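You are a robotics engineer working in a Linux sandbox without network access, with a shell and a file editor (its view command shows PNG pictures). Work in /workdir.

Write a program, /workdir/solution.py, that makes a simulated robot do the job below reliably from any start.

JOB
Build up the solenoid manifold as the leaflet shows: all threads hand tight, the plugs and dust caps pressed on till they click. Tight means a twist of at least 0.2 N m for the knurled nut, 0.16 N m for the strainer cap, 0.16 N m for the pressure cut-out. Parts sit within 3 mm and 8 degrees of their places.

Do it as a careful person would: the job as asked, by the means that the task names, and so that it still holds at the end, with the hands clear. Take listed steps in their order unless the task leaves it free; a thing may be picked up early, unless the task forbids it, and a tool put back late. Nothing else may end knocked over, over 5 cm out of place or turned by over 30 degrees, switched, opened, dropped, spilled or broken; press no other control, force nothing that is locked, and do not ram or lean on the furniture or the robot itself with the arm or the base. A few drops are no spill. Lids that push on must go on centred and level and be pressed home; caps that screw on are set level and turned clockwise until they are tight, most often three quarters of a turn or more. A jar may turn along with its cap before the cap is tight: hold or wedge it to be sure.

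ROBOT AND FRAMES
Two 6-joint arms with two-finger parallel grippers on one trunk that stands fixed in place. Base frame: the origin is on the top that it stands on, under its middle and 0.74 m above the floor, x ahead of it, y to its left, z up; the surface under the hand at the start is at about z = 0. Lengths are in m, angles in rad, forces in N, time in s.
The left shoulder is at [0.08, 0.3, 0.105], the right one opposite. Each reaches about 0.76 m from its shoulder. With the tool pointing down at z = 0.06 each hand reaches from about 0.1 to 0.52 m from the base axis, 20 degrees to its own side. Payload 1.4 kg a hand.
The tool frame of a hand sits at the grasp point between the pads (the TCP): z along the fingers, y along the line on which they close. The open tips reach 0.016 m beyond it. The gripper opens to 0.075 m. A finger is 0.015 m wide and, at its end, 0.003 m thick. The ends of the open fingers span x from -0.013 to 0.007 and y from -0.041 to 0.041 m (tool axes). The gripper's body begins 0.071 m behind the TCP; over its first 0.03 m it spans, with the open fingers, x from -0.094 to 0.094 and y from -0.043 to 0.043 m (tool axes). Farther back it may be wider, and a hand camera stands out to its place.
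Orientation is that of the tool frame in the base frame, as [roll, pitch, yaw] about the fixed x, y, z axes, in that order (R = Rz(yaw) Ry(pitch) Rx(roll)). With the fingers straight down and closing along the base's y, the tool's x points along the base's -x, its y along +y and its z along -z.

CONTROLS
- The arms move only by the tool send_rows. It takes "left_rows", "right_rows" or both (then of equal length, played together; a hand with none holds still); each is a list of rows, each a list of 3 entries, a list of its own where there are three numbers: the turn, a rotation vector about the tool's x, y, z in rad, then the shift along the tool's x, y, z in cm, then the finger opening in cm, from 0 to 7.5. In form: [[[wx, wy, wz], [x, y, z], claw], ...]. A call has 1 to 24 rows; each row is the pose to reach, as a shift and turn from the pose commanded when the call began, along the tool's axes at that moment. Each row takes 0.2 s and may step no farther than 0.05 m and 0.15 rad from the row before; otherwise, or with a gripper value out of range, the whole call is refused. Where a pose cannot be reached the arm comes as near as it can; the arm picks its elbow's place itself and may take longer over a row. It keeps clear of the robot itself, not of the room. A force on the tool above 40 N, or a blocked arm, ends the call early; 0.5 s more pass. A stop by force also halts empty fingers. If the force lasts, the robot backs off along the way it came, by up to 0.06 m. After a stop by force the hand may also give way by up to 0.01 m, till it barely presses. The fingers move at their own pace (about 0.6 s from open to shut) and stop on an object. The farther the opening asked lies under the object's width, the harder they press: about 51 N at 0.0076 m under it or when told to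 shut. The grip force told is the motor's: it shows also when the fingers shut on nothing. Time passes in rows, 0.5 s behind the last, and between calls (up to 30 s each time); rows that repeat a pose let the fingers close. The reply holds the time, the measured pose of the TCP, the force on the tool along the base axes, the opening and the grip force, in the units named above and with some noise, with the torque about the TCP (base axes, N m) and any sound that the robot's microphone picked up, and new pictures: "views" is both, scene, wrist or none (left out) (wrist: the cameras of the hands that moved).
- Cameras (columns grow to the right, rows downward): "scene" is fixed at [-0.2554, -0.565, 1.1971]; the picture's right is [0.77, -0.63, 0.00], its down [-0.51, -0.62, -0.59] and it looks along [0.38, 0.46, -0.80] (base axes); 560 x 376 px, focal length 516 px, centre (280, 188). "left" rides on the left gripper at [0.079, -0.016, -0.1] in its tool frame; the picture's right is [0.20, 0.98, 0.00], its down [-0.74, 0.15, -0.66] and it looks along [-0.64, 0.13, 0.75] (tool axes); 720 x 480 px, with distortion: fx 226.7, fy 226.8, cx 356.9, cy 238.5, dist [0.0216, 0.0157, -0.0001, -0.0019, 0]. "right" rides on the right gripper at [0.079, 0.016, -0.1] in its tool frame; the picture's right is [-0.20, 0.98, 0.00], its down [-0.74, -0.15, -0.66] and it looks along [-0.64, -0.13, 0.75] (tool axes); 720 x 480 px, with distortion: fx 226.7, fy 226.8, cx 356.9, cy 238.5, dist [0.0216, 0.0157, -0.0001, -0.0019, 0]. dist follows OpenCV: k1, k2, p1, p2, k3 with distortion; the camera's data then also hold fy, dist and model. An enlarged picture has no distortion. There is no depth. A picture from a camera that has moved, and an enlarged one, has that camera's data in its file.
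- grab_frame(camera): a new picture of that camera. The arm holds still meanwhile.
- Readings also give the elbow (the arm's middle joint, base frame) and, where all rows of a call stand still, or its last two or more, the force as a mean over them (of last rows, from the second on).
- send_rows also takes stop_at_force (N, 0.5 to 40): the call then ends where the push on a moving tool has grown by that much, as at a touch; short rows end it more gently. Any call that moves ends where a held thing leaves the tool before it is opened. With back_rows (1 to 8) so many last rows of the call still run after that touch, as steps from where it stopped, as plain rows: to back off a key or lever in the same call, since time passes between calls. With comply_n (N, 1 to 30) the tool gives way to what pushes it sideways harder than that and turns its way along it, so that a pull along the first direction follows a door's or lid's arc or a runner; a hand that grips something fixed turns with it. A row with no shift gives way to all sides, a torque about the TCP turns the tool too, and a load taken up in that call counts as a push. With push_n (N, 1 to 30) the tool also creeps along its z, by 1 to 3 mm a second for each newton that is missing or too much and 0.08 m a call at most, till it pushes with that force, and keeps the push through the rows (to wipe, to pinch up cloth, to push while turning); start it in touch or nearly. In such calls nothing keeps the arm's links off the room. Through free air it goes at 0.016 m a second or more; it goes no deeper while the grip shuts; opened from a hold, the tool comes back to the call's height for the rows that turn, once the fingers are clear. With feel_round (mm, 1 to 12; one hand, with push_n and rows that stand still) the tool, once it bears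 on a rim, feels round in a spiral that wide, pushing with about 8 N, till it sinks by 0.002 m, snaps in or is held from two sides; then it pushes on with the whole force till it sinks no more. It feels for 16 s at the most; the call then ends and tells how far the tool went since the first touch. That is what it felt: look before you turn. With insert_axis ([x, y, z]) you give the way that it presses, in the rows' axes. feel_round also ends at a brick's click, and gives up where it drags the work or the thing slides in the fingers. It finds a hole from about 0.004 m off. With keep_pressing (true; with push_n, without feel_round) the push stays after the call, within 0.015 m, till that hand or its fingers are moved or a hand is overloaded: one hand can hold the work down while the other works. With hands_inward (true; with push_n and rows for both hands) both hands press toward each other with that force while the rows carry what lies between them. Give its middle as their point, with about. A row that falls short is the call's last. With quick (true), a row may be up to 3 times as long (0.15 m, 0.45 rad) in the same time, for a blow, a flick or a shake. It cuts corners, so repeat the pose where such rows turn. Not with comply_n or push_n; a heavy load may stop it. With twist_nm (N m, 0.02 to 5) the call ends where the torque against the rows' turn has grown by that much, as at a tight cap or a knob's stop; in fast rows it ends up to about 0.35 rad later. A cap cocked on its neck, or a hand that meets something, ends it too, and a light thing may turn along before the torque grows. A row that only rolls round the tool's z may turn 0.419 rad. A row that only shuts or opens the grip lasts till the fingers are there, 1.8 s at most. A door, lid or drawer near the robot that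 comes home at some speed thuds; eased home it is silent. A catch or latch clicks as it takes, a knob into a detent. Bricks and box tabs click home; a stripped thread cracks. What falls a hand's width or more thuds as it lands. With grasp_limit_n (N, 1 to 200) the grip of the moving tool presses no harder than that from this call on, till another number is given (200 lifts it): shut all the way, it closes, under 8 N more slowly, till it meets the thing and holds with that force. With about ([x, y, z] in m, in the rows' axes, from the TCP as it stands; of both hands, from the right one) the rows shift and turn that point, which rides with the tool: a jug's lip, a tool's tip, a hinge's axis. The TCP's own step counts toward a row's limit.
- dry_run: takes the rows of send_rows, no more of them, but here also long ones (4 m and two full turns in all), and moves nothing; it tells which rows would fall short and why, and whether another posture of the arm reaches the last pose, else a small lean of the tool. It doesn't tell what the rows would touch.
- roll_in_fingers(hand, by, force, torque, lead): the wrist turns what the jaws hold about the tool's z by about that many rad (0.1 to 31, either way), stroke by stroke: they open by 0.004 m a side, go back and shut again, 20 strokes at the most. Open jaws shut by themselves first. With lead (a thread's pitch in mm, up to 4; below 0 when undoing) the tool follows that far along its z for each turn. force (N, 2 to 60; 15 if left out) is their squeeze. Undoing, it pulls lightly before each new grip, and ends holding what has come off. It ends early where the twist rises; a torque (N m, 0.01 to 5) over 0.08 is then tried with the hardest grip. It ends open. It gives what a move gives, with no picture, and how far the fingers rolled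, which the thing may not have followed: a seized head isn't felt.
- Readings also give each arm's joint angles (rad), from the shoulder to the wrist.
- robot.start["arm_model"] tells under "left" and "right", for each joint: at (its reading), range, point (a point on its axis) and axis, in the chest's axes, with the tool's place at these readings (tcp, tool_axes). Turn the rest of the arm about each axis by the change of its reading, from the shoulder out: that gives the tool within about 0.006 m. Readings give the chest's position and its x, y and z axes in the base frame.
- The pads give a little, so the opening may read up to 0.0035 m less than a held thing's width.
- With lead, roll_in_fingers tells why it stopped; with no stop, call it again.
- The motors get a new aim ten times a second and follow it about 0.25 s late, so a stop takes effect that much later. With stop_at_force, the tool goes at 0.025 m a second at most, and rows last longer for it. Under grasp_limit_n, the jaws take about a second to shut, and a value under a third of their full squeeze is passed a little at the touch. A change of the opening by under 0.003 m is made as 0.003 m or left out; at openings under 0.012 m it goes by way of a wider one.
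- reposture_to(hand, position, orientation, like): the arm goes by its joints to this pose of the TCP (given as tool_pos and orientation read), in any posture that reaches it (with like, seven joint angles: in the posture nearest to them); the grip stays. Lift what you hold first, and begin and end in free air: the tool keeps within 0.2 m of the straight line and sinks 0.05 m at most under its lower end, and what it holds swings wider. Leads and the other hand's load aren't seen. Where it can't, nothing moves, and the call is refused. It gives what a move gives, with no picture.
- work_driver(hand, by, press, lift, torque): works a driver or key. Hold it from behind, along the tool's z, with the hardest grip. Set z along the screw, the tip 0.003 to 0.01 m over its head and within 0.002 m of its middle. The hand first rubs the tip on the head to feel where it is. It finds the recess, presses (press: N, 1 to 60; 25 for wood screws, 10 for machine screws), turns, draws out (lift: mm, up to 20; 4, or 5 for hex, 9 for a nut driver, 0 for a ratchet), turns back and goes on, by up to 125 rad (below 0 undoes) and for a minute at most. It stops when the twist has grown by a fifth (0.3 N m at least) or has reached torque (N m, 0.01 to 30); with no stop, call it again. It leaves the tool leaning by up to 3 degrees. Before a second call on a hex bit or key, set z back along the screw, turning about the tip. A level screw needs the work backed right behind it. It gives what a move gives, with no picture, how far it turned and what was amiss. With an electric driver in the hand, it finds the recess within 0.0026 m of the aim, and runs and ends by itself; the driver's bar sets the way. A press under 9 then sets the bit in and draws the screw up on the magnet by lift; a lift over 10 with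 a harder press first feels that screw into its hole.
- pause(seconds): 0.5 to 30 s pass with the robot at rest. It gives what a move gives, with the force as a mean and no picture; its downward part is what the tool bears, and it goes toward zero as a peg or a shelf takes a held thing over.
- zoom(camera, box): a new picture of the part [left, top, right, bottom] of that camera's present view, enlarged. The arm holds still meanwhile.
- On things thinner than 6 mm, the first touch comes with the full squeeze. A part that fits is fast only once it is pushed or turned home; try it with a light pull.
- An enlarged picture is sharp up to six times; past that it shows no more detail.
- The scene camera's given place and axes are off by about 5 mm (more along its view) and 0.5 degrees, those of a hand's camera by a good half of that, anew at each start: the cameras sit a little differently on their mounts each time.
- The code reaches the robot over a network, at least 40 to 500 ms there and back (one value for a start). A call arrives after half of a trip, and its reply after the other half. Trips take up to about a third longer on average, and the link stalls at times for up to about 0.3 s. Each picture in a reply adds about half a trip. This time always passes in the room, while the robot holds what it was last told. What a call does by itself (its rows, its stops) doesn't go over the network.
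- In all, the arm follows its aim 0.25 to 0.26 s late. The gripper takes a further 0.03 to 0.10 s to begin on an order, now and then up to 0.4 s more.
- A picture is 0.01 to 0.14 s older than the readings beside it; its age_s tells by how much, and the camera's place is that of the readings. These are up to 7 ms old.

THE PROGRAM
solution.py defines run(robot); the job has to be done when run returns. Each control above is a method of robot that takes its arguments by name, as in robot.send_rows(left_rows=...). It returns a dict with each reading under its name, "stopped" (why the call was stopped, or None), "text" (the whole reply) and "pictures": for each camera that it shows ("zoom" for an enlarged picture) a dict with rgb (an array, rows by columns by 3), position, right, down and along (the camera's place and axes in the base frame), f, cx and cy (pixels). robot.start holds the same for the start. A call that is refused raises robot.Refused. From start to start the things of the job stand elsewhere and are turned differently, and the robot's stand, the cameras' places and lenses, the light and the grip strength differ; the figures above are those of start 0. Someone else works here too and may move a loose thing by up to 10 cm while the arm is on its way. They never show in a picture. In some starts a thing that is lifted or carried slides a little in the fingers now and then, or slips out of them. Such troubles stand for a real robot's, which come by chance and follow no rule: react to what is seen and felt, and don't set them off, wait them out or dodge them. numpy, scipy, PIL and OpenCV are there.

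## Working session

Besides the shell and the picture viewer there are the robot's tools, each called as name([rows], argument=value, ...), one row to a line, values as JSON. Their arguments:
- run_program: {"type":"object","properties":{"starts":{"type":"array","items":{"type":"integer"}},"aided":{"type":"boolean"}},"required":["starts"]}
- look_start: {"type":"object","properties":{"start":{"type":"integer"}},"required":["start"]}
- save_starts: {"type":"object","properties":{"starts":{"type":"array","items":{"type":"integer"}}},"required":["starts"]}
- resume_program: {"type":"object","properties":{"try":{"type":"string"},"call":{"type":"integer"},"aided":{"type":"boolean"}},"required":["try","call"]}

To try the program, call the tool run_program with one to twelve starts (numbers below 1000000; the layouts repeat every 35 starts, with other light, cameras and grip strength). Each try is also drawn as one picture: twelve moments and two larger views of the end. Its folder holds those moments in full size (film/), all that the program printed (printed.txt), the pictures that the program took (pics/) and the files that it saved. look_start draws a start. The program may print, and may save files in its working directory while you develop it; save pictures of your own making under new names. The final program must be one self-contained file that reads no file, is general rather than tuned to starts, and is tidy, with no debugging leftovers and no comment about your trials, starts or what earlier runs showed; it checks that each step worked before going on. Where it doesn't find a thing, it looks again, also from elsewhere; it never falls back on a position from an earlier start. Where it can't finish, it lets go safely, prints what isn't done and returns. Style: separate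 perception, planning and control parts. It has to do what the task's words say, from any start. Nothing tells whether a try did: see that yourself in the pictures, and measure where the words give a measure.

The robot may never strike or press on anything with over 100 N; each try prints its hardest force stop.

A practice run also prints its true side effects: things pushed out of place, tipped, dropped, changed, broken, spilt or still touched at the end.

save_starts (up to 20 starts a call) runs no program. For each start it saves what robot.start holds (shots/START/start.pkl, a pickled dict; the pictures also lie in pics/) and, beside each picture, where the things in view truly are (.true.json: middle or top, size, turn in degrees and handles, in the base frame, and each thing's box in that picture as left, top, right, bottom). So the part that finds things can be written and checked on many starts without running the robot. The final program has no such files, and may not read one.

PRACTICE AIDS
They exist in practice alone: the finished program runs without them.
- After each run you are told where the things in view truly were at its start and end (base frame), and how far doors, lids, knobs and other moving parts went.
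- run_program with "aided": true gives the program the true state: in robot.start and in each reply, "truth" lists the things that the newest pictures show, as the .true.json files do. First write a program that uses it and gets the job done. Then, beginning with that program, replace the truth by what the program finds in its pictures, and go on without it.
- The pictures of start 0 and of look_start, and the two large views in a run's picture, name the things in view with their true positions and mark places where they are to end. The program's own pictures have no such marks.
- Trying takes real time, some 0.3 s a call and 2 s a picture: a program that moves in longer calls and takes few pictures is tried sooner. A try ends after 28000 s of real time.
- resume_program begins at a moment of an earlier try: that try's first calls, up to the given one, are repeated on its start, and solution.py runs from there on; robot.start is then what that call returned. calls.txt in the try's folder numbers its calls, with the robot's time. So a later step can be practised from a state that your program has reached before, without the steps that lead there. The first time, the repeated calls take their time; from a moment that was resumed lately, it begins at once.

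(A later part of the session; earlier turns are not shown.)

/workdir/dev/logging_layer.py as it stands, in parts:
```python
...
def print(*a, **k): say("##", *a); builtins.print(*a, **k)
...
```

```bash
cd /workdir && cat src/h_planning.py src/i_control.py
```

```text
# =====================================================================================================================
# Planning: free paths, places to look from, and the grasps and stopovers that bring a part to its seat
# =====================================================================================================================

FOLDED = np.array([0, -0.1, 1.6, 1.3, np.pi / 2, 0])
PARKED = FOLDED + [-1.0, 0, 0, 0, 0, 0]
SWEEP = np.array([0.45, 0.45, 0.4, 0.28, 0.22, 0.14])  # The most that any part of the hand moves per radian of a joint.
HOVER = 45 * MM


class Space:
    """The room in which one arm moves, with its hand at an opening and perhaps a part in it."""

    def __init__(self, world, side, gap, without=None, parked=False):
        self.model, self.obstacles = world.models[side], world.obstacles(side, without, parked)
        self.gap, self.load = gap, np.zeros((0, 4))
        if held := world.held(side):
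            corners = apply(world.belief.values[held], held.kind.hull.corners)
            self.load = np.c_[corners, np.full(len(corners), 1 * MM)]
        spread = world.belief.spread(self.model.tool(world.joints[side]))
        self.margin = 0.02 + min(0.03, 2 * np.sqrt(np.trace(spread[:3, :3])))

    def distances(self, joints, gap, loaded, most):
        """For rows of joint readings, how near the arm comes to the bench and how near to anything else."""
        links, tools = self.model.links(joints)
        hand = np.r_[hand_beads(round(gap / MM), self.model.camera_y), self.load[:len(self.load) * loaded]]
        groups = [(tools, hand), *[(links[:, link], spheres) for link, spheres in LIMB_BEADS.items()]]
        centres = np.concatenate([spheres[:, :3] @ frames[:, :3, :3].transpose(0, 2, 1) + frames[:, None, :3, 3]
                                  for frames, spheres in groups], axis=1)
        radii = np.concatenate([spheres[:, 3] for _, spheres in groups])
        apart = clearances(self.obstacles, centres.reshape(-1, 3), np.tile(radii, len(joints)), most)
        apart = apart.reshape(len(joints), -1).min(1)
        for link, (start, end, radius) in ((0, ((0, 0, 0), (0, 0, 100), 48)), (1, LIMBS[1][0])):
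            local = (centres[:, :len(hand)] - links[:, link, None, :3, 3]) @ links[:, link, :3, :3] / MM
            own = (np.linalg.norm(local - np.clip(local, start, end), axis=2) - radius) * MM - hand[:, 3]
            apart = np.minimum(apart, own.min(1))
        return (centres[..., 2] - radii).min(1), apart

    def clearance(self, joints):
        return np.minimum(*self.distances(np.atleast_2d(joints), self.gap, True, self.margin + 0.02))

    @staticmethod
    def along(path, pace):
        """Postures along a path of joint waypoints, at most a pace (m) apart, and how far along each lies."""
        lengths = np.r_[0, np.cumsum(np.linalg.norm(np.diff(path, axis=0) * SWEEP, axis=1))]
        marks = np.linspace(0, lengths[-1], 2 + int(lengths[-1] / pace))
        return np.array([np.interp(marks, lengths, column) for column in np.transpose(path)]).T, marks

    def passable(self, path, ends):
        """Whether a path keeps a clearance that grows with the distance from its two ends."""
        for pace in (0.06, 0.008):
            joints, marks = self.along(path, pace)
            needed = np.minimum(ends[0] + 0.12 * marks, ends[1] + 0.12 * (marks[-1] - marks)) - 2 * MM
            if (self.clearance(joints) < np.minimum(needed, self.margin)).any():
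                return False
        return True

    def exits(self, joints):
        """Ways out of a posture into the open: straight up, toward the folded posture, or both."""
        tool = self.model.links(joints[None])[1][0]
        lifted, room = self.model.inverse(np.array([shifted(tool, height * Z) for height in (0.025, 0.05, 0.08)]))
        for way in ([joints, *lifted[:count]] for count in range(4) if (room[:count] > 0.01).all()):
            folded = np.r_[way[-1][0], FOLDED[1:5], way[-1][5]]
            yield way
            yield from ([*way, way[-1] + share * (folded - way[-1])] for share in (0.25, 0.5, 1))

    def route(self, start, goal):
        """A free path of joint waypoints, or None."""
        ends = self.clearance(np.array([start, goal]))
        paths = [np.array([*out, *back[::-1]]) for out in self.exits(start) for back in list(self.exits(goal))]
        paths.sort(key=lambda path: self.along(path, 1)[1][-1] + 0.01 * len(path))
        random, limits = np.random.default_rng(0), self.model.chain.limits
        for attempt in range(300):
            path = paths[attempt % len(paths)].copy()
            if attempt >= min(len(paths), 120):
                path = paths[random.integers(len(paths))].copy()
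                path[1:-1] += random.normal(size=path[1:-1].shape) * random.uniform(0.02, 0.25)
                path[1:-1] = np.clip(path[1:-1], limits[:, 0] + 0.05, limits[:, 1] - 0.05)
            if self.passable(path, ends):
                return path
        return None


def looking_poses(point, distances, pitches=(-30, -15, 0, 15, 30, 45)):
    """Tool poses that have a point a little beyond the finger tips, where the hand's camera sees it."""
    return np.array([pose(point, rot(yaw * DEG * Z) @ rot(pitch * DEG * Y) @ TOOL_DOWN) @ pose(-distance * Z)
                     for yaw in range(0, 360, 15) for pitch in pitches for distance in distances])


def viewpoints(world, side, point, distances, near, without=None):
    """Postures from which a hand's camera has a free and steep view of a point, the nearest to a posture first."""
    space, model = Space(world, side, world.gaps[side], parked=True), world.models[side]
    tools = looking_poses(point, distances)
    joints, room = model.inverse(tools)
    eyes = (tools @ model.mount)[:, :3, 3]
    steepness = unit(eyes - point)[:, 2]
    costs = np.linalg.norm((joints - near) * SWEEP, axis=1) + 0.3 * np.maximum(0.8 - steepness, 0)
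    bodies = [*world.bodies(without), *world.arm_bodies(SIDES[side == "left"], PARKED)]
    for k in np.argsort(costs):
        if room[k] > 0.04 and steepness[k] > 0.55 and space.clearance(joints[k])[0] > space.margin - 0.01:
            if cast(bodies, eyes[k], unit(point - eyes[k])[None])[0][0] > np.linalg.norm(point - eyes[k]) - 0.015:
                yield joints[k]


Station = collections.namedtuple("Station", "frame lift cost seated")
Hold = collections.namedtuple("Hold", "side tool width opening station cost")


class Router:
    """Finds the cheapest chain of pick-ups and set-downs, by either arm, that ends with a part at a station."""

    MOVE = 2.5  # The cost of moving the part once.
    CONTENT = 0.5  # How much worse than hoped a hold may be before others are looked into.

    def __init__(self, world, part, refused=()):
        self.world, self.part, self.kind, self.refused = world, part, part.kind, refused
        self.spaces = [Space(world, side, WIDEST, without=part, parked=True) for side in SIDES]
        self.grasps = list(part.kind.grasps)
        if part.parent in SIDES:
            self.grasps.append(Grasp(inv(world.belief.values[part]), world.gaps[part.parent], 0))
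        self.here = Station(world.frame(part), HOVER, 0, False)
        self.frames = np.array([grasp.frame for grasp in self.grasps])
        self.stations, self.costs, self.holds = [], np.zeros((0, 2, len(self.grasps))), {}

    def hopeful_costs(self, station, arm, grasps):
        """By grasps and spins: the tool poses at a station, and their costs if nothing is in the way."""
        tools = station.frame @ self.kind.spins @ self.frames[grasps, None]
        costs, model = np.full(tools.shape[:2], np.inf), self.spaces[arm].model
        level = (np.abs(tools[..., 2, 1]) < 0.3) & (tools[..., 2, 2] < -0.45)
        hand = hand_beads(40, model.camera_y)
        level[level] = (tools[level][:, 2, :3] @ hand[:, :3].T - hand[:, 3]).min(1) + tools[level][:, 2, 3] > 0.5 * MM
        if level.any():
            tilt = np.arccos(-tools[level][:, 2, 2].clip(-1, 1))
            joints, room = model.inverse(tools[level])
            room = np.minimum(room, model.inverse(pose(station.lift * Z) @ tools[level])[1])
            way = np.linalg.norm((joints - self.world.joints[model.side]) * SWEEP, axis=1)
            costs[level] = (np.where(room > 0.015, 0.02 / np.abs(room), np.inf) + 0.1 * np.abs(joints[:, 5])
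                            + (tilt / ((20 if station.seated else 60) * DEG)) ** 2 + 30 * tools[level][:, 2, 1] ** 2
                            + np.minimum(way, 0.3) * (3 if station is self.here else 0.5))
        return tools, costs + np.array([self.grasps[k].cost for k in grasps])[:, None]

    def add(self, stations):
        every = np.arange(len(self.grasps))
        self.stations += stations
        self.costs = np.r_[self.costs, [[self.hopeful_costs(station, arm, every)[1].min(1) for arm in range(2)]
                                        for station in stations]]

    def check(self, index, arm, grasp):
        """The best hold with a grasp at a station, now with regard to what is in the way."""
        station, space, width = self.stations[index], self.spaces[arm], self.grasps[grasp].width
        tools, costs = (values[0] for values in self.hopeful_costs(station, arm, [grasp]))
        best = Hold(SIDES[arm], None, width, WIDEST, station, np.inf)
        for spin in np.argsort(costs):
            if costs[spin] >= best.cost:
                break
            tool = tools[spin]
            if any(side == best.side and np.linalg.norm(difference(tool, other) * [1, 1, 1, 0.05, 0.05, 0.05]) < 0.015
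                   for side, other in self.refused):
                continue
            joints = space.model.inverse(np.array([shifted(tool, height * Z)
                                                   for height in np.linspace(0, station.lift, 5)]))[0]
            for play in (4 * MM,) if station.seated else (9 * MM, 5 * MM, 3 * MM):
                opening = min(width + 2 * play, WIDEST)
                above, apart = (values.min() for values in space.distances(joints, opening, False, 0.012))
                fingers = hand_beads(round(opening / MM), space.model.camera_y)
                own = clearances([Body(self.kind.hull, station.frame)], apply(tool, fingers[:, :3]), fingers[:, 3], 0.01)
                if above < 0.5 * MM or own.min() < 0:
                    break
                cost = costs[spin] + 3 * (1 - min(apart, play + 2 * MM, 10 * MM) / (10 * MM)) ** 2 + 0.6 * MM / above
                if apart > 0.5 * MM and cost < best.cost:
                    best = best._replace(tool=tool, opening=opening, cost=cost)
                if apart > play:
                    break
        return best

    def cheapest(self, goals):
        """The cheapest chain by the present costs, as (station, arm, grasp) for each pick-up and set-down."""
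        arrive = np.full(len(self.stations), np.inf)
        carry = np.full(self.costs.shape[1:], np.inf)
        extra = np.array([station.cost for station in self.stations])
        if self.part.parent in SIDES:
            carry[SIDES.index(self.part.parent), -1] = 0
        else:
            arrive[0] = 0
        layers, best = [], (np.inf, [])
        for _ in range(5):
            taken = None
            if np.isfinite(arrive).any():
                totals = arrive[:, None, None] + self.costs + self.MOVE
                carry, taken = totals.min(0), totals.argmin(0)
            totals = (carry + self.costs).reshape(len(arrive), -1)
            arrive = totals.min(1) + extra
            layers.append((taken, totals.argmin(1)))
            station = goals[arrive[goals].argmin()]
            if arrive[station] < best[0]:
                best = (arrive[station], [])
                for taken, brought in layers[::-1]:
                    hold = divmod(brought[station], len(self.grasps))
                    best[1].insert(0, (station, *hold))
                    if taken is not None:
                        station = taken[hold]
                        best[1].insert(0, (station, *hold))
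            arrive[[0, *goals]] = np.inf
            if np.isinf(arrive).all():
                break
        return best

    def solve(self, goals):
        """Checks only what lies on the cheapest chain, until that chain holds."""
        while True:
            cost, chain = self.cheapest(goals)
            unchecked = [link for link in chain if link not in self.holds]
            if not unchecked:
                return cost, [self.holds[link] for link in chain]
            for link in unchecked:
                self.holds[link] = self.check(*link)
                self.costs[link] = max(self.holds[link].cost - self.CONTENT, self.costs[link] - 0.2)
                if np.isinf(self.costs[link]):
                    break

    def stopovers(self, toward):
        """Stations on the free bench."""
        world, here = self.world, self.here.frame[:3, 3]
        spots = GRID[::7, ::7].reshape(-1, 3)
        reach = np.min([np.linalg.norm(spots[:, :2] - model.chain.base, axis=1) for model in world.models.values()], axis=0)
        spots = spots[(reach > 0.16) & (reach < 0.42) & (spots[:, 0] > 0.07) & (np.abs(spots[:, 1]) < 0.55)]
        free = clearances(self.spaces[0].obstacles, spots, np.zeros(len(spots)), 0.12) - self.kind.hull.radius
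        costs = 0.012 / np.maximum(free, 1e-4) + np.linalg.norm(spots - here, axis=1) + np.linalg.norm(spots - toward, axis=1)
        chosen = []
        for k in np.argsort(costs):
            apart = 0.045 if abs(spots[k, 1]) < 0.08 else 0.08
            if free[k] > 0.015 and all(np.linalg.norm(spots[k] - spots[other]) > apart for other in chosen):
                chosen.append(k)
        chosen = sorted(chosen, key=lambda k: costs[k] - 0.5 * (abs(spots[k, 1]) < 0.08))[:14]
        return [Station(frame, HOVER, costs[k], False) for k in chosen
                for frame in resting_frames(self.kind, spots[k] * (1, 1, 0), self.kind.rests, 30)]

    def plan(self, goal=None):
        """The holds that bring the part to a goal, or to any free place on the bench; empty if there are none."""
        self.add([self.here, *([goal] if goal else [])])
        if goal:
            cost, holds = self.solve([1])
            if cost < 2 * self.MOVE + 2 - self.MOVE * (self.part.parent in SIDES):
                return holds
        self.add(self.stopovers((goal or self.here).frame[:3, 3]))
        return self.solve([1] if goal else list(range(1, len(self.stations))))[1]
# =====================================================================================================================
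# Control: moving one arm
# =====================================================================================================================


class Trouble(Exception):
    """Something went otherwise than planned."""


class Arm:
    """Moves an arm in true poses. Its commands lead the readings by what friction and weight hold the joints back."""

    MOST_LEAD = 0.025

    def __init__(self, robot, world, side):
        self.robot, self.world, self.side, self.model = robot, world, side, world.models[side]
        self.command, self.lead, self.opening = self.joints, np.zeros(6), WIDEST
        self.doubt, self.heard = 0.0, ""

    @property
    def joints(self):
        return self.world.joints[self.side]

    @property
    def tool(self):
        return self.model.tool(self.joints).frame

    @property
    def gap(self):
        return self.world.gaps[self.side]

    def joints_for(self, tools):
        joints, room = self.model.inverse(np.reshape(tools, (-1, 4, 4)))
        if room.min() < 0.003:
            raise Trouble("a pose is out of reach")
        return joints

    def send(self, commands, **options):
        """Plays rows of joint commands and gives the reply. A stop that was not asked for is trouble."""
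        chain = self.model.chain
        commands = np.clip(commands, chain.limits[:, 0] + 0.004, chain.limits[:, 1] - 0.004)
        for rows in np.array_split(commands, 1 + (len(commands) - 1) // 24):
            steps = inv(chain.forward(self.command)) @ chain.forward(rows)
            entries = [[rotvec(step).tolist(), (100 * step[:3, 3]).tolist(), 100 * float(self.opening)] for step in steps]
            reply = self.robot.send_rows(**{self.side + "_rows": entries}, **options)
            self.world.read(reply)
            self.command, self.force = rows[-1], np.array(reply[self.side + "_contact_force"])
            self.heard += reply["text"]
            if reply["stopped"] or "out of reach" in reply["text"]:
                self.command, self.lead, self.doubt = self.joints, np.zeros(6), 1.0
                if "twist_nm" not in options:
                    raise Trouble(reply["stopped"] or "the arm fell short")
                break
        return reply

    def rows_along(self, postures, paces):
        """Picks rows from close postures so that each step is allowed and moves the hand by about its pace (m)."""
        tools = self.model.chain.forward(postures)
        shifts = np.linalg.norm(np.diff(tools[:, :3, 3], axis=0), axis=1)
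        turns = Rotation.from_matrix(tools[1:, :3, :3] @ tools[:-1, :3, :3].transpose(0, 2, 1)).magnitude()
        swings = np.abs(np.diff(postures, axis=0)).max(1)
        efforts = np.max([shifts / 0.042, turns / 0.13, (shifts + 0.06 * swings) / paces], axis=0)
        efforts = np.r_[0, np.cumsum(efforts + 1e-9)]
        marks = np.linspace(0, efforts[-1], 2 + int(efforts[-1]))[1:]
        return np.array([np.interp(marks, efforts, column) for column in postures.T]).T

    def travel(self, goal, opening=None):
        """Goes to a posture along a free path, the slower the nearer it comes to anything or to its end."""
        space = Space(self.world, self.side, self.gap if opening is None else max(self.gap, opening))
        path = space.route(self.joints, goal)
        if path is None:
            raise Trouble("there is no free way")
        postures, marks = space.along(path, 0.004)
        room = np.minimum(np.interp(marks, marks[::4], space.clearance(postures[::4])), 0.6 * (marks[-1] - marks))
        postures += np.linspace(self.command - self.joints, np.zeros(6), len(postures))
        self.opening, self.lead = self.opening if opening is None else opening, np.zeros(6)
        self.send(np.r_[self.rows_along(postures, np.clip(1.5 * room[1:], 0.012, 0.07)), [goal]])
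        self.reckon()

    def reckon(self):
        """After a stop the command is not known; in free air it lies close to the reading."""
        self.command = self.command + self.doubt * (self.joints - self.command)
        self.doubt /= 1 + self.doubt

    def follow(self, tools, pace=0.012, rests=2, **options):
        """Moves the command through true poses that lie close together."""
        rows = self.rows_along(np.r_[[self.command], self.joints_for(tools) + self.lead], pace)
        return self.send(np.r_[rows, rows[[-1] * rests]], **options)

    def glide(self, tool, pace=0.012, **options):
        """Moves the command along a straight line to a true pose."""
        start = self.model.tool(self.command - self.lead).frame
        way = difference(tool, start)
        return self.follow([nudged(start, share * way) for share in np.linspace(0, 1, 12)[1:]], pace, **options)

    def settle(self, tool, within, pace=0.012, tries=5):
        """Glides to a true pose in free air and corrects until the tool is there to within a distance (m)."""
        for _ in range(tries):
            self.glide(tool, pace)
            self.lead = np.clip(self.command - self.joints, -self.MOST_LEAD, self.MOST_LEAD)
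            if np.linalg.norm(difference(tool, self.tool) * [1, 1, 0.4, 0.02, 0.02, 0.01]) < within:
                break

    def stay(self, rows=1, **options):
        return self.send(self.command[None].repeat(rows, 0), **options)

    def grip(self, force, opening=0.0):
        self.opening = opening
        return self.stay(2, grasp_limit_n=force)

    def release(self, opening):
        self.opening = min(opening, WIDEST)
        return self.stay(1)
```

```bash
cd /workdir && cat src/j_job.py dev/exp2.py dev/logging_layer.py dev/rl.py dev/lib2.py
```

```text
# =====================================================================================================================
# The job
# =====================================================================================================================

# A part's place on the manifold, the height of its foot where it first meets its seat, and how it goes on.
Step = collections.namedtuple("Step", "kind place mouth method")
STEPS = [Step(STRAINER, (HOUSING, 0, 58), 86, "slide"),
         Step(RED_CAP, (HOUSING, STUB, 52), 65.5, "press"), Step(BLUE_CAP, (NIPPLE, STUB, 52), 65.5, "press"),
         Step(STRAINER_CAP, (HOUSING, 0, 73), 86, "screw"), Step(CUT_OUT, (NIPPLE, 0, 63), 74, "screw"),
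         *[Step(RING, (x, 0, 49), 105.5, "slide") for x in POSTS],
         *[Step(kind, (x, 0, 56), 105.5, "slide") for kind, x in zip((BLUE_COIL, GREEN_COIL, RED_COIL), POSTS)],
         *[Step(NUT, (x, 0, 96), 105.5, "screw") for x in POSTS],
         *[Step(PLUG, (x, -39, 66.4), 77, "press") for x in POSTS]]


class Job:
    def __init__(self, robot):
        self.robot, self.world = robot, World(robot.start)
        self.eyes = Eyes(robot, self.world)
        self.finder = Finder(self.eyes)
        self.arms = {side: Arm(robot, self.world, side) for side in SIDES}

    def park(self, side):
        if np.abs(self.arms[side].joints - PARKED).max() > 0.1:
            self.arms[side].travel(PARKED)

    def arm(self, side):
        """An arm to work with, once the other is out of its way."""
        self.park(SIDES[side == "left"])
        return self.arms[side]

    def look_from_near(self, side, point, distances, near, without=None):
        """Brings a hand's camera to where it sees a point; tells whether there is such a place."""
        arm = self.arm(side)
        for joints in itertools.islice(viewpoints(self.world, side, point, distances, near, without), 4):
            with contextlib.suppress(Trouble):
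                arm.travel(joints)
                return True
        return False

    def calibrate(self, side):
        world, eyes = self.world, self.eyes
        for x, distances, roll in ((0, (0.2, 0.25, 0.3), 0), (-0.06, (0.1, 0.15, 0.2, 0.3), 1.2),
                                   (0.06, (0.1, 0.15, 0.2, 0.3), -1.2)):
            point = apply(world.frame(world.manifold), (x, 0, 0.04))
            near = np.r_[self.arms[side].joints[0], FOLDED[1:5], roll]
            if self.look_from_near(side, point, distances, near, world.manifold):
                view = eyes.take(side)
                eyes.measure_fingers(view)
                eyes.measure_thing(view, world.manifold, retries=10)

    def survey(self):
        for row, column in itertools.product(range(3), repeat=2):
            size = self.eyes.lenses["scene"].size / 3
            box = [float(edge) for edge in (*(size * (column, row)), *(size * (column + 1, row + 1)))]
            self.finder.detect(self.eyes.adopt("scene", self.robot.zoom(camera="scene", box=box)["pictures"]["zoom"]))

    def prepare(self):
        world, eyes = self.world, self.eyes
        view = eyes.adopt("scene", self.robot.start["pictures"]["scene"])
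        eyes.find_manifold(view) and eyes.find_leaflet(view)
        for side in SIDES:
            self.park(side)
        view = eyes.take("scene")
        world.leaflet.parent or eyes.find_leaflet(view)
        eyes.measure_thing(eyes.take("scene", world.frame(world.manifold)[:3, 3], 0.5), world.manifold)
        for side in SIDES:
            self.calibrate(side)
            self.park(side)
        self.finder.restart()
        self.survey()

    def seat(self, step):
        return self.world.frame(self.world.manifold) @ pose(np.array(step.place) * MM)

    def inspect(self, part, hold):
        """Looks at a part on the bench from close by, with the hand that is to take it."""
        arm, middle = self.arm(hold.side), apply(self.world.frame(part), part.shape.middle)
        hover = arm.joints_for(shifted(hold.tool, HOVER * Z))[0]
        if hold.tool[2, 0] > -0.3:
            arm.travel(hover, max(hold.opening, min(hold.width + 0.03, WIDEST)))
        else:
            self.look_from_near(hold.side, middle, (0.06, 0.09), hover, part)
        if not self.finder.confirm(self.eyes.take(hold.side, middle, 0.14), part):
            raise Trouble(f"the {part.kind.name} is not where it was")

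    def pick(self, part, hold):
        arm, intended = self.arm(hold.side), inv(hold.tool) @ hold.station.frame
        hover = shifted(hold.tool, HOVER * Z)
        if np.linalg.norm((arm.joints_for(hover)[0] - arm.joints) * SWEEP) > 0.02:
            arm.travel(arm.joints_for(hover)[0], hold.opening)
            self.eyes.measure_thing(self.eyes.take(hold.side, apply(self.world.frame(part), part.shape.middle), 0.14), part)
        tool = self.world.frame(part) @ inv(intended)
        arm.opening = hold.opening
        arm.settle(shifted(tool, 0.6 * HOVER * Z), 1.5 * MM)
        arm.settle(shifted(tool, 4 * MM * Z), 1.5 * MM)
        arm.settle(tool, 0.7 * MM, 0.004, 3)
        arm.grip(part.kind.squeeze) if part.kind is not RING else arm.grip(200, 22 * MM)
        if abs(arm.gap - hold.width + 1 * MM) > 4 * MM:
            arm.release(hold.opening)
            arm.glide(hover)
            raise Trouble(f"the {part.kind.name} was not gripped well")
        self.world.attach(part, hold.side, intended)
        arm.glide(shifted(arm.tool, HOVER * Z), rests=0)

    def carry(self, part, hold):
        """Takes a held part to above a station and measures how it sits in the hand."""
        arm = self.arm(hold.side)
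        arm.travel(arm.joints_for(shifted(hold.tool, hold.station.lift * Z))[0])
        if hold.station.seated:
            self.eyes.measure_thing(self.eyes.take(hold.side), self.world.manifold)
        view = self.eyes.take(hold.side, apply(self.world.frame(part), part.shape.middle), 0.14)
        if not self.finder.confirm_held(view, part):
            print("held part not confirmed")
        return arm

    def set_down(self, part, hold):
        spun = hold.tool @ self.world.belief.values[part]
        arm = self.carry(part, hold)
        tool = spun @ inv(self.world.belief.values[part])
        arm.settle(shifted(tool, 5 * MM * Z), 1.2 * MM)
        arm.glide(shifted(tool, -0.5 * MM * Z), 0.003)
        arm.release(hold.opening)
        self.world.put(part, "bench", hold.station.frame, resting_spread(hold.station.frame, part.kind, 3 * MM, 5 * DEG))
        arm.glide(shifted(arm.tool, HOVER * Z))

    def fit_on(self, part, hold, step):
        spin = inv(hold.station.frame) @ hold.tool @ self.world.belief.values[part]
        arm = self.carry(part, hold)
        tool = self.seat(step) @ spin @ inv(self.world.belief.values[part])
        travel = (step.mouth - step.place[2]) * MM
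        arm.settle(shifted(tool, (travel + 3 * MM) * Z), 0.5 * MM, 0.004)
        self.experiment(arm, part, step, tool, travel)
        arm.release(hold.opening)
        self.world.put(part, "manifold", pose(np.array(step.place) * MM), spread_of([1 * MM, 1 * MM, 8 * MM], 2 * DEG))
        arm.glide(shifted(tool, hold.station.lift * Z))
        self.eyes.measure_thing(self.eyes.take(hold.side), self.world.manifold)
        self.eyes.measure_thing(self.eyes.take(hold.side, apply(self.world.frame(part), part.shape.middle), 0.14), part, retries=6)
        print("seated", part.kind.name, (self.world.belief.values[part][:3, 3] / MM).round(1))

    def do(self, step):
        world = self.world
        goal = Station(self.seat(step), (step.mouth - step.place[2] + 10) * MM, 0, True)
        part = min((part for part in world.parts if part.kind is step.kind and part.parent == "bench"),
                   key=lambda part: np.linalg.norm(world.frame(part)[:3, 3] - goal.frame[:3, 3]))
        while part.parent != "manifold":
            holds = Router(world, part).plan(goal._replace(frame=self.seat(step)))
            if not holds:
                raise Trouble("no plan")
            if part.parent == "bench":
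                self.inspect(part, holds[0])
                self.pick(part, Router(world, part).plan(goal._replace(frame=self.seat(step)))[0])
            elif holds[0].station.seated:
                self.fit_on(part, holds[0], step)
            else:
                self.set_down(part, holds[0])

def truth_near(job, point):
    T = job.robot.truth or []
    if isinstance(T, dict): T = T.get("things", [])
    T = [t for t in T if "centre" in t and np.linalg.norm((np.array(t["centre"]) - point)[:2]) < 0.025 and t["centre"][2] > 0.03]
    return " ; ".join("%s %s" % (t["name"], " ".join(str(v) for k, v in t.items() if k not in ("name", "box", "size", "boxes"))) for t in T)[:400]

def fit_on(self, part, hold, step):
    world, eyes = self.world, self.eyes
    spin = inv(hold.station.frame) @ hold.tool @ world.belief.values[part]
    arm = self.carry(part, hold)
    at = lambda z: self.seat(step) @ pose((z - step.place[2]) * MM * Z) @ spin @ inv(world.belief.values[part])
    def where(tag=""):
        f = inv(world.frame(world.manifold)) @ world.frame(part)
        d = (f[:3, 3] / MM - (*step.place[:2], 0))
        say("    AT", tag, d.round(1), "tilt", (f[:2, 2] / DEG).round(1), "F", arm.force); return d[2]
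    def look(held=True):
        view = eyes.take(arm.side, apply(world.frame(part), part.shape.middle), 0.2)
        eyes.measure_thing(view, world.manifold)
        if held: self.finder.confirm_held(view, part)
        say("    TRUTH", truth_near(self, self.seat(step)[:3, 3])); where("look")
    def wiggle(z, r):
        t = at(z); n = 20
        arm.follow([shifted(t, r * min(1, 0.5 + k / 20, (n - 1 - k) / 3) * np.array([np.cos(k * 1.1), np.sin(k * 1.1), 0])) for k in range(n)], 0.005, 2)
    arm.settle(at(step.mouth + 6), 1 * MM, 0.004)
    look()
    arm.settle(at(step.mouth + 3), 0.5 * MM, 0.004); where("hover")
    if step.method == "slide":
        z = step.mouth + 3
        while z > step.place[2]:
            z = max(step.place[2], z - (8 if z > step.mouth - 15 else 20))
            arm.glide(at(z), 0.003)
            if where(z) > z + 2.5:
                wiggle(max(z, where() - 3.5), 3 * MM); arm.glide(at(z), 0.003)
                if where("wiggled") > z + 2.5: break
            if z > step.mouth - 15: look()
        arm.glide(at(where()), 0.003)
    elif step.method == "press":
        arm.heard = ""
        for z in np.arange(step.mouth - 2, step.place[2] - 16, -3.0):
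            arm.glide(at(z), 0.002); where(z)
            if "click" in arm.heard or arm.force[2] > 28: break
            if z > step.mouth - 6: look()
        look()
        arm.glide(at(where()), 0.003)
    else:
        centre = self.seat(step)[:3, 3]
        about = lambda a: pose(centre, a * Z) @ pose(-centre)
        angles = np.arange(-3, 3.01, 0.1); j, room = arm.model.inverse(np.array([about(a) @ at(step.mouth + 3) for a in angles]))
        ok = (room > 0.04) & (np.abs(j[:, 5]) < 1.3)
        ok[ok] = Space(world, arm.side, hold.opening).distances(j[ok], hold.opening, False, 0.02)[1] > 0.006
        lo, hi = angles[ok].min(), angles[ok].max(); say("    range", lo, hi, ok.sum())
        arm.follow([about(a) @ at(step.mouth + 3) for a in np.linspace(0, hi, 12)], 0.02); look()
        arm.settle(about(hi) @ at(step.mouth + 3), 0.5 * MM, 0.004)
        z = step.mouth + 3
        while z > step.place[2] - 2:
            z -= 2.5; arm.glide(about(hi) @ at(z), 0.002)
            if where(z) > z + 2.5: break
        look()
        held = world.belief.values[part]
        for stroke in range(10):
            z = where("stroke")
            r = arm.follow([about(a) @ at(z - 1.5) for a in np.linspace(hi, lo, 24)], 0.01, twist_nm=0.25)
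            a = heading((arm.tool @ inv(at(z)))[:3, 0]); where("turned %.2f" % (hi - a))
            look(stroke < 2)
            if r["stopped"]:
                for k in range(5):
                    a -= 0.08; arm.glide(about(a) @ at(where()), 0.004); look(False)
                    if a < lo: break
                if hi - a < 1.2: break
            z = where(); arm.release(hold.opening)
            arm.follow([about(b) @ at(z) for b in np.linspace(a, hi, 24)], 0.02)
            arm.settle(about(hi) @ at(z), 0.8 * MM, 0.004)
            arm.grip(part.kind.squeeze)
    z = where("end")
    arm.release(hold.opening)
    world.put(part, "manifold", pose(np.array([*step.place[:2], step.place[2] if step.method == "slide" else z]) * MM), spread_of([1 * MM, 1 * MM, 5 * MM], 2 * DEG))
    arm.glide(shifted(arm.tool, (step.mouth - z + 20) * MM * Z) if step.method == "slide" else shifted(arm.tool, 0.02 * Z))
    view = eyes.take(arm.side, apply(world.frame(part), part.shape.middle), 0.2)
    eyes.measure_thing(view, world.manifold); eyes.measure_thing(view, part, retries=6)
    say("    TRUTH", truth_near(self, self.seat(step)[:3, 3]))
    print("seated", part.kind.name, (world.belief.values[part][:3, 3] / MM).round(1))
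Job.fit_on = fit_on
_wrap(Job, "fit_on", before=lambda self, part, *a, **k: say("== fit_on", part.kind.name))

def do(self, step):
    world = self.world; refused = []
    goal = Station(self.seat(step), (step.mouth - step.place[2] + 10) * MM, 0, True)
    part = min((part for part in world.parts if part.kind is step.kind and part.parent == "bench"),
               key=lambda part: np.linalg.norm(world.frame(part)[:3, 3] - goal.frame[:3, 3]))
    for _ in range(14):
        if part.parent == "manifold": return
        holds = Router(world, part, refused).plan(goal._replace(frame=self.seat(step)))
        if not holds: raise Trouble("no plan")
        try:
            if part.parent == "bench":
                self.inspect(part, holds[0])
                self.pick(part, Router(world, part, refused).plan(goal._replace(frame=self.seat(step)))[0])
            elif holds[0].station.seated: self.fit_on(part, holds[0], step)
            else: self.set_down(part, holds[0])
        except Trouble as t:
            print("trouble", str(t)[:80]); refused.append((holds[0].side, holds[0].tool))
            if "free way" not in str(t):
                arm = self.arms[holds[0].side]; arm.release(holds[0].opening); world.lose(part); arm.glide(shifted(arm.tool, 0.02 * Z)); return
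Job.do = do
def run(robot):
    job = Job(Spy(robot))
    try:
        job.prepare()
        print("missing", [p.kind.name for p in job.world.missing()])
        for step in STEPS:
            try: job.do(step)
            except Exception:
                print(traceback.format_exc()[-100:]); say(traceback.format_exc())
                if any(job.world.held(s) for s in SIDES): break
    except Exception: print(traceback.format_exc())
    dump(job)

# ---- development logging ----
import pickle, time, traceback, builtins, os
np.set_printoptions(precision=4, suppress=True, linewidth=200)
_LOG = open("log.txt", "w", buffering=1)
_REC = []
def say(*a): _LOG.write(" ".join(str(x) for x in a) + "\n")
def print(*a, **k): say("##", *a); builtins.print(*a, **k)
def mmdeg(d): return " ".join("%.1f" % a for a in np.r_[d[:3] / MM, d[3:] / DEG])
def name_of(shape):
    return next((k.name for k in KINDS if k.shape is shape), "manifold" if shape is MANIFOLD else "leaflet" if shape is LEAFLET else "fingers")
class Spy:
    def __init__(s, robot): s.r, s.start, s.n, s.clock, s.truth = robot, robot.start, 0, 0, {}
    def __getattr__(s, name):
        f = getattr(s.r, name)
        if name == "Refused": return f
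        def call(**kw):
            r = f(**kw); s.n += 1; s.clock = r.get("clock", s.clock)
            _REC.append((name, kw, {k: v for k, v in r.items() if k != "pictures"},
                         {c: {k: v for k, v in p.items() if k != "rgb"} for c, p in (r.get("pictures") or {}).items()}))
            if r.get("truth"): s.truth = r["truth"]
            side = "left" if "left_rows" in kw or kw.get("hand") == "left" else "right"
            if name not in ("zoom", "grab_frame", "dry_run"):
                extra = [l for l in r["text"].split("\n") if l.strip() and not l.lstrip().startswith(("left_", "right_", "clock", "chest", "left joints", "right joints", "stopped"))]
                say("[%d %.0fs]" % (s.n, s.clock), name[:4], side[0], len(kw.get(side + "_rows", [])), {k: v for k, v in kw.items() if "rows" not in k} or "",
                    "gap %.1f" % (r[side + "_grip_width"] * 1000), "g", r[side + "_finger_force"], "F", r[side + "_contact_force"], "T", r[side + "_torque"], (r["stopped"] or "")[:110], " / ".join(extra)[:400])
            else: say("[%d]" % s.n, name, kw.get("camera"))
            return r
        return call
def _note(self, view, shape, best, step, surprise):
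    say("    fit", view.name, name_of(shape), "q%.2f n%d s%.1f |" % (best.quality, best.count, surprise), mmdeg(step))
    _FITS.append(dict(call=view.call, camera=view.camera, wood=view.wood, shape=name_of(shape), frame=best.frame, quality=best.quality, surprise=surprise, joints=view.joints, name=view.name,
        information=best.information, gaps=dict(self.world.gaps), all_joints=dict(self.world.joints), tools={s: self.world.origin(s).frame for s in SIDES},
        things=[(name_of(t.shape), t.parent, self.world.frame(t)) for t in (self.world.manifold, self.world.leaflet, *self.world.parts) if t.parent]))
_FITS = []
Eyes.note = _note
Eyes.remark = lambda self, view, place, f: say("    cand", (place[:2] * 1000).round(), f.kind.name, "up", f.frame[2, :3].round() + 0, "g%.0f q%.2f sh%.2f" % (f.gain, f.quality, f.shown))
def _wrap(cls, name, before=None, after=None):
    f = getattr(cls, name)
    def g(self, *a, **k):
        if before: before(self, *a, **k)
        t = time.process_time(); r = f(self, *a, **k)
        if after: after(self, r, time.process_time() - t, *a, **k)
        return r
    setattr(cls, name, g)
_wrap(Eyes, "adopt", after=lambda self, r, t, *a, **k: setattr(r, "call", self.robot.n))
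_wrap(Arm, "glide", after=lambda self, r, t, tool, *a, **k: say("    miss", mmdeg(difference(self.tool, tool))))
_wrap(Arm, "travel", after=lambda self, r, t, goal, *a, **k: say("    arrive", ((self.joints - goal) * 1000).round(), "cpu %.1f" % t))
_wrap(Router, "plan", after=lambda self, H, t, *a, **k: say("  plan", self.kind.name, "cpu %.1f" % t, " | ".join("%s(%.3f %.3f) t%d o%.0f c%.1f" % (h.side[0], *h.tool[:2, 3], np.arccos(-h.tool[2, 2].clip(-1, 1)) / DEG * np.sign(h.tool[2, 0]), (h.opening - h.width) * 500, h.cost) for h in H)))
for _n in ("inspect", "pick", "set_down", "fit_on"):
    _wrap(Job, _n, before=lambda self, part, *a, _n=_n, **k: say("==", _n, part.kind.name, (self.world.frame(part)[:3, 3] * 1000).round(1)))
def dump(job):
    say("cpu total", time.process_time())
    for t in (job.world.manifold, *job.world.parts):
        if t.parent: say("thing", name_of(t.shape), t.parent, (apply(job.world.frame(t), t.kind.hull.middle if t.kind else (0, 0, 0)) * 1000).round(1), (rotvec(job.world.frame(t)) / DEG).round(1))
    pickle.dump(dict(start=job.robot.start, calls=_REC, fits=_FITS), open("rec.pkl", "wb"))
exec(open('/workdir/dev/lib2.py').read())
from PIL import Image
class Run:
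    def __init__(s,d):
        s.d=d=glob.glob('/workdir/runs/'+d+'*')[0] if not os.path.isdir(d) else d
        s.rec=pickle.load(open(d+'/rec.pkl','rb')); s.calls=s.rec['calls']; s.fits=s.rec['fits']
        z=sorted(glob.glob(d+'/pics/*_zoom.png'),key=lambda f:int(os.path.basename(f).split('_')[0])); n=[i+1 for i,c in enumerate(s.calls) if c[0]=='zoom']
        s.files=dict(zip(n,z)); assert len(n)==len(z),(len(n),len(z))
    def rgb(s,n): return np.array(Image.open(s.files[n]).convert('RGB'))
    def pic(s,n): return dict(s.calls[n-1][3]['zoom'],rgb=s.rgb(n))
    def view(s,f):
        v=View(s.pic(f['call'])); v.camera=f['camera']; v.wood=f['wood']; return v
    def sheet(s,ns,out,cols=3,w=480):
        ims=[]
        for n in ns:
            im=s.rgb(n).copy(); cv2.putText(im,str(n),(5,30),0,1,(0,255,255),2); ims.append(im)
        mont(ims,out,cols,w)
SHAPES={k.name:k.shape for k in KINDS}; SHAPES.update(manifold=MANIFOLD,leaflet=LEAFLET)
import sys,pickle,time,json,glob,os
sys.path.insert(0,'/workdir/tools')
from mont import mont
for _f in ['src/head.py']+sorted(glob.glob('src/[a-z]_*.py',root_dir='/workdir')): exec(compile(open('/workdir/'+_f).read(),_f,'exec'))
exec(open('/workdir/dev/ba1.py').read())
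```

View /workdir/start0/pics/000_scene.png

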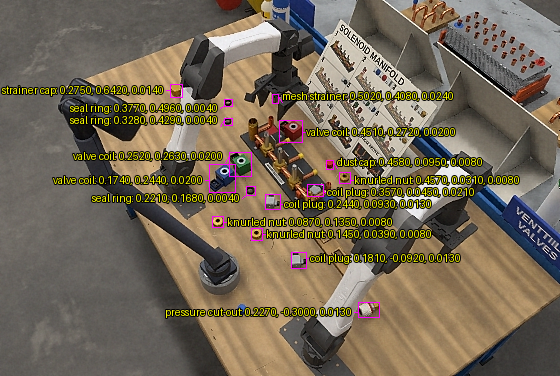

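```bash
cd /workdir && ls runs runs/015_start0 | head -70; cat tools/ops.sh tools/ops2.sh; ls shots/0 shots/0/pics; python3 -c "
import json;d=json.load(open('shots/0/pics/000_scene.true.json'));print(type(d));print(json.dumps(d)[:2500])"
```

```text
runs:
002_start1
003_start0
004_start0
005_start0
006_start0
007_start0
008_start0
008_start2
008_start7
008_start9
009_start0
010_start0
011_start9
012_start0
013_start0
013_start3
014_start0
014_start3
015_start0
015_start1
015_start5
016_start0
017_start0
018_start0
019_start0
020_start0

runs/015_start0:
calls.txt
film
film.png
log.txt
pics
printed.txt
rec.pkl
solution.py
#!/bin/bash
# ops.sh run name [n-th]: the log of one fit_on
awk -v name="$2" -v nth="${3:-1}" '/^== fit_on/{ if (index($0,name)) {c++; p=(c==nth)} else p=0 } /^  plan/{p=0} p' runs/$1/log.txt | grep -v -E "zoom|miss|arrive|fit (left|right) manifold" | awk '{ if ($0 ~ /send [lr] [0-9]+  gap/ && $0 !~ /stopped|sound|click|heard/) next; print}' | cut -c1-${W:-230}
#!/bin/bash
awk -v name="$2" -v nth="${3:-1}" '/^== fit_on/{ if (index($0,name)) {c++; p=(c==nth)} else p=0 } /^  plan/{p=0} p' runs/$1/log.txt | grep -E "twist|click|crack|sound|TRUTH|AT (turned|end|[0-9]|hover|wig)|range|stopped|seated" | sed -E 's/(mesh strainer|seal ring|valve coil) \[[^;]*; //g; s/; the commanded.*//; s/tilt//' | cut -c1-${W:-170}
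shots/0:
pics
start.pkl

shots/0/pics:
000_left.json
000_left.png
000_left.true.json
000_right.json
000_right.png
000_right.true.json
000_scene.json
000_scene.png
000_scene.true.json
<class 'dict'>
{"time_s": 0.0, "things": [{"name": "seal ring", "centre": [0.221, 0.168, 0.004], "size": [0.023, 0.023, 0.008], "yaw": 94.0, "tilt": 0, "foot_top_z": [0.0, 0.008], "box": [246, 186, 255, 195]}, {"name": "valve coil", "centre": [0.174, 0.244, 0.02], "size": [0.038, 0.071, 0.04], "yaw": -83.0, "tilt": 0, "foot_top_z": [0.0, 0.04], "box": [209, 164, 235, 192]}, {"name": "seal ring", "centre": [0.328, 0.429, 0.004], "size": [0.023, 0.023, 0.008], "yaw": 26.0, "tilt": 0, "foot_top_z": [0.0, 0.008], "box": [224, 118, 232, 125]}, {"name": "valve coil", "centre": [0.252, 0.263, 0.02], "size": [0.038, 0.071, 0.04], "yaw": 174.0, "tilt": 0, "foot_top_z": [0.0, 0.04], "box": [229, 152, 251, 176]}, {"name": "seal ring", "centre": [0.377, 0.496, 0.004], "size": [0.023, 0.023, 0.008], "yaw": 117.0, "tilt": 0, "foot_top_z": [0.0, 0.008], "box": [224, 99, 232, 106]}, {"name": "valve coil", "centre": [0.451, 0.272, 0.02], "size": [0.038, 0.071, 0.04], "yaw": -176.0, "tilt": 0, "foot_top_z": [0.0, 0.04], "box": [279, 120, 302, 142]}, {"name": "mesh strainer", "centre": [0.502, 0.408, 0.024], "size": [0.02, 0.02, 0.048], "yaw": 157.0, "tilt": 0, "foot_top_z": [0.0, 0.048], "box": [272, 94, 278, 103]}, {"name": "knurled nut", "centre": [0.087, 0.135, 0.008], "size": [0.027, 0.027, 0.016], "yaw": 127.0, "tilt": 0, "foot_top_z": [0.0, 0.016], "box": [212, 216, 223, 227]}, {"name": "coil plug", "centre": [0.244, 0.093, 0.013], "size": [0.025, 0.038, 0.036], "yaw": -1.0, "tilt": 90, "foot_top_z": [0.0, 0.025], "box": [265, 194, 280, 209]}, {"name": "knurled nut", "centre": [0.145, 0.039, 0.008], "size":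 [0.027, 0.027, 0.016], "yaw": -115.0, "tilt": 0, "foot_top_z": [0.0, 0.016], "box": [251, 228, 262, 240]}, {"name": "coil plug", "centre": [0.357, 0.045, 0.021], "size": [0.025, 0.038, 0.036], "yaw": 24.0, "tilt": 90, "foot_top_z": [0.008, 0.033], "box": [307, 184, 323, 196]}, {"name": "knurled nut", "centre": [0.457, 0.031, 0.008], "size": [0.027, 0.027, 0.016], "yaw": 108.0, "tilt": 0, "foot_top_z": [0.0, 0.016], "box": [339, 172, 350, 183]}, {"name": "coil plug", "centre": [0.181, -0.092, 0.013], "size": [0.025, 0.038, 0.036], "yaw": 8.0, "tilt": 90, "foot_top_z": [0.0, 0.025], "box": [291, 252, 306, 268]}, {"name": "strainer cap", "centre": [0.275, 0.642, 0.014], "size": [0.036, 0.036, 0.027], "yaw": -152.0, "tilt": 0, "foot_top_z": [0.0, 0.027], "box": [170, 84, 182, 97]}, {"name": "pressure cut-out", "centre": [0.227, -0.3, 0.013], "size": [0.026, 0.026, 0.046], "yaw": -18.
```

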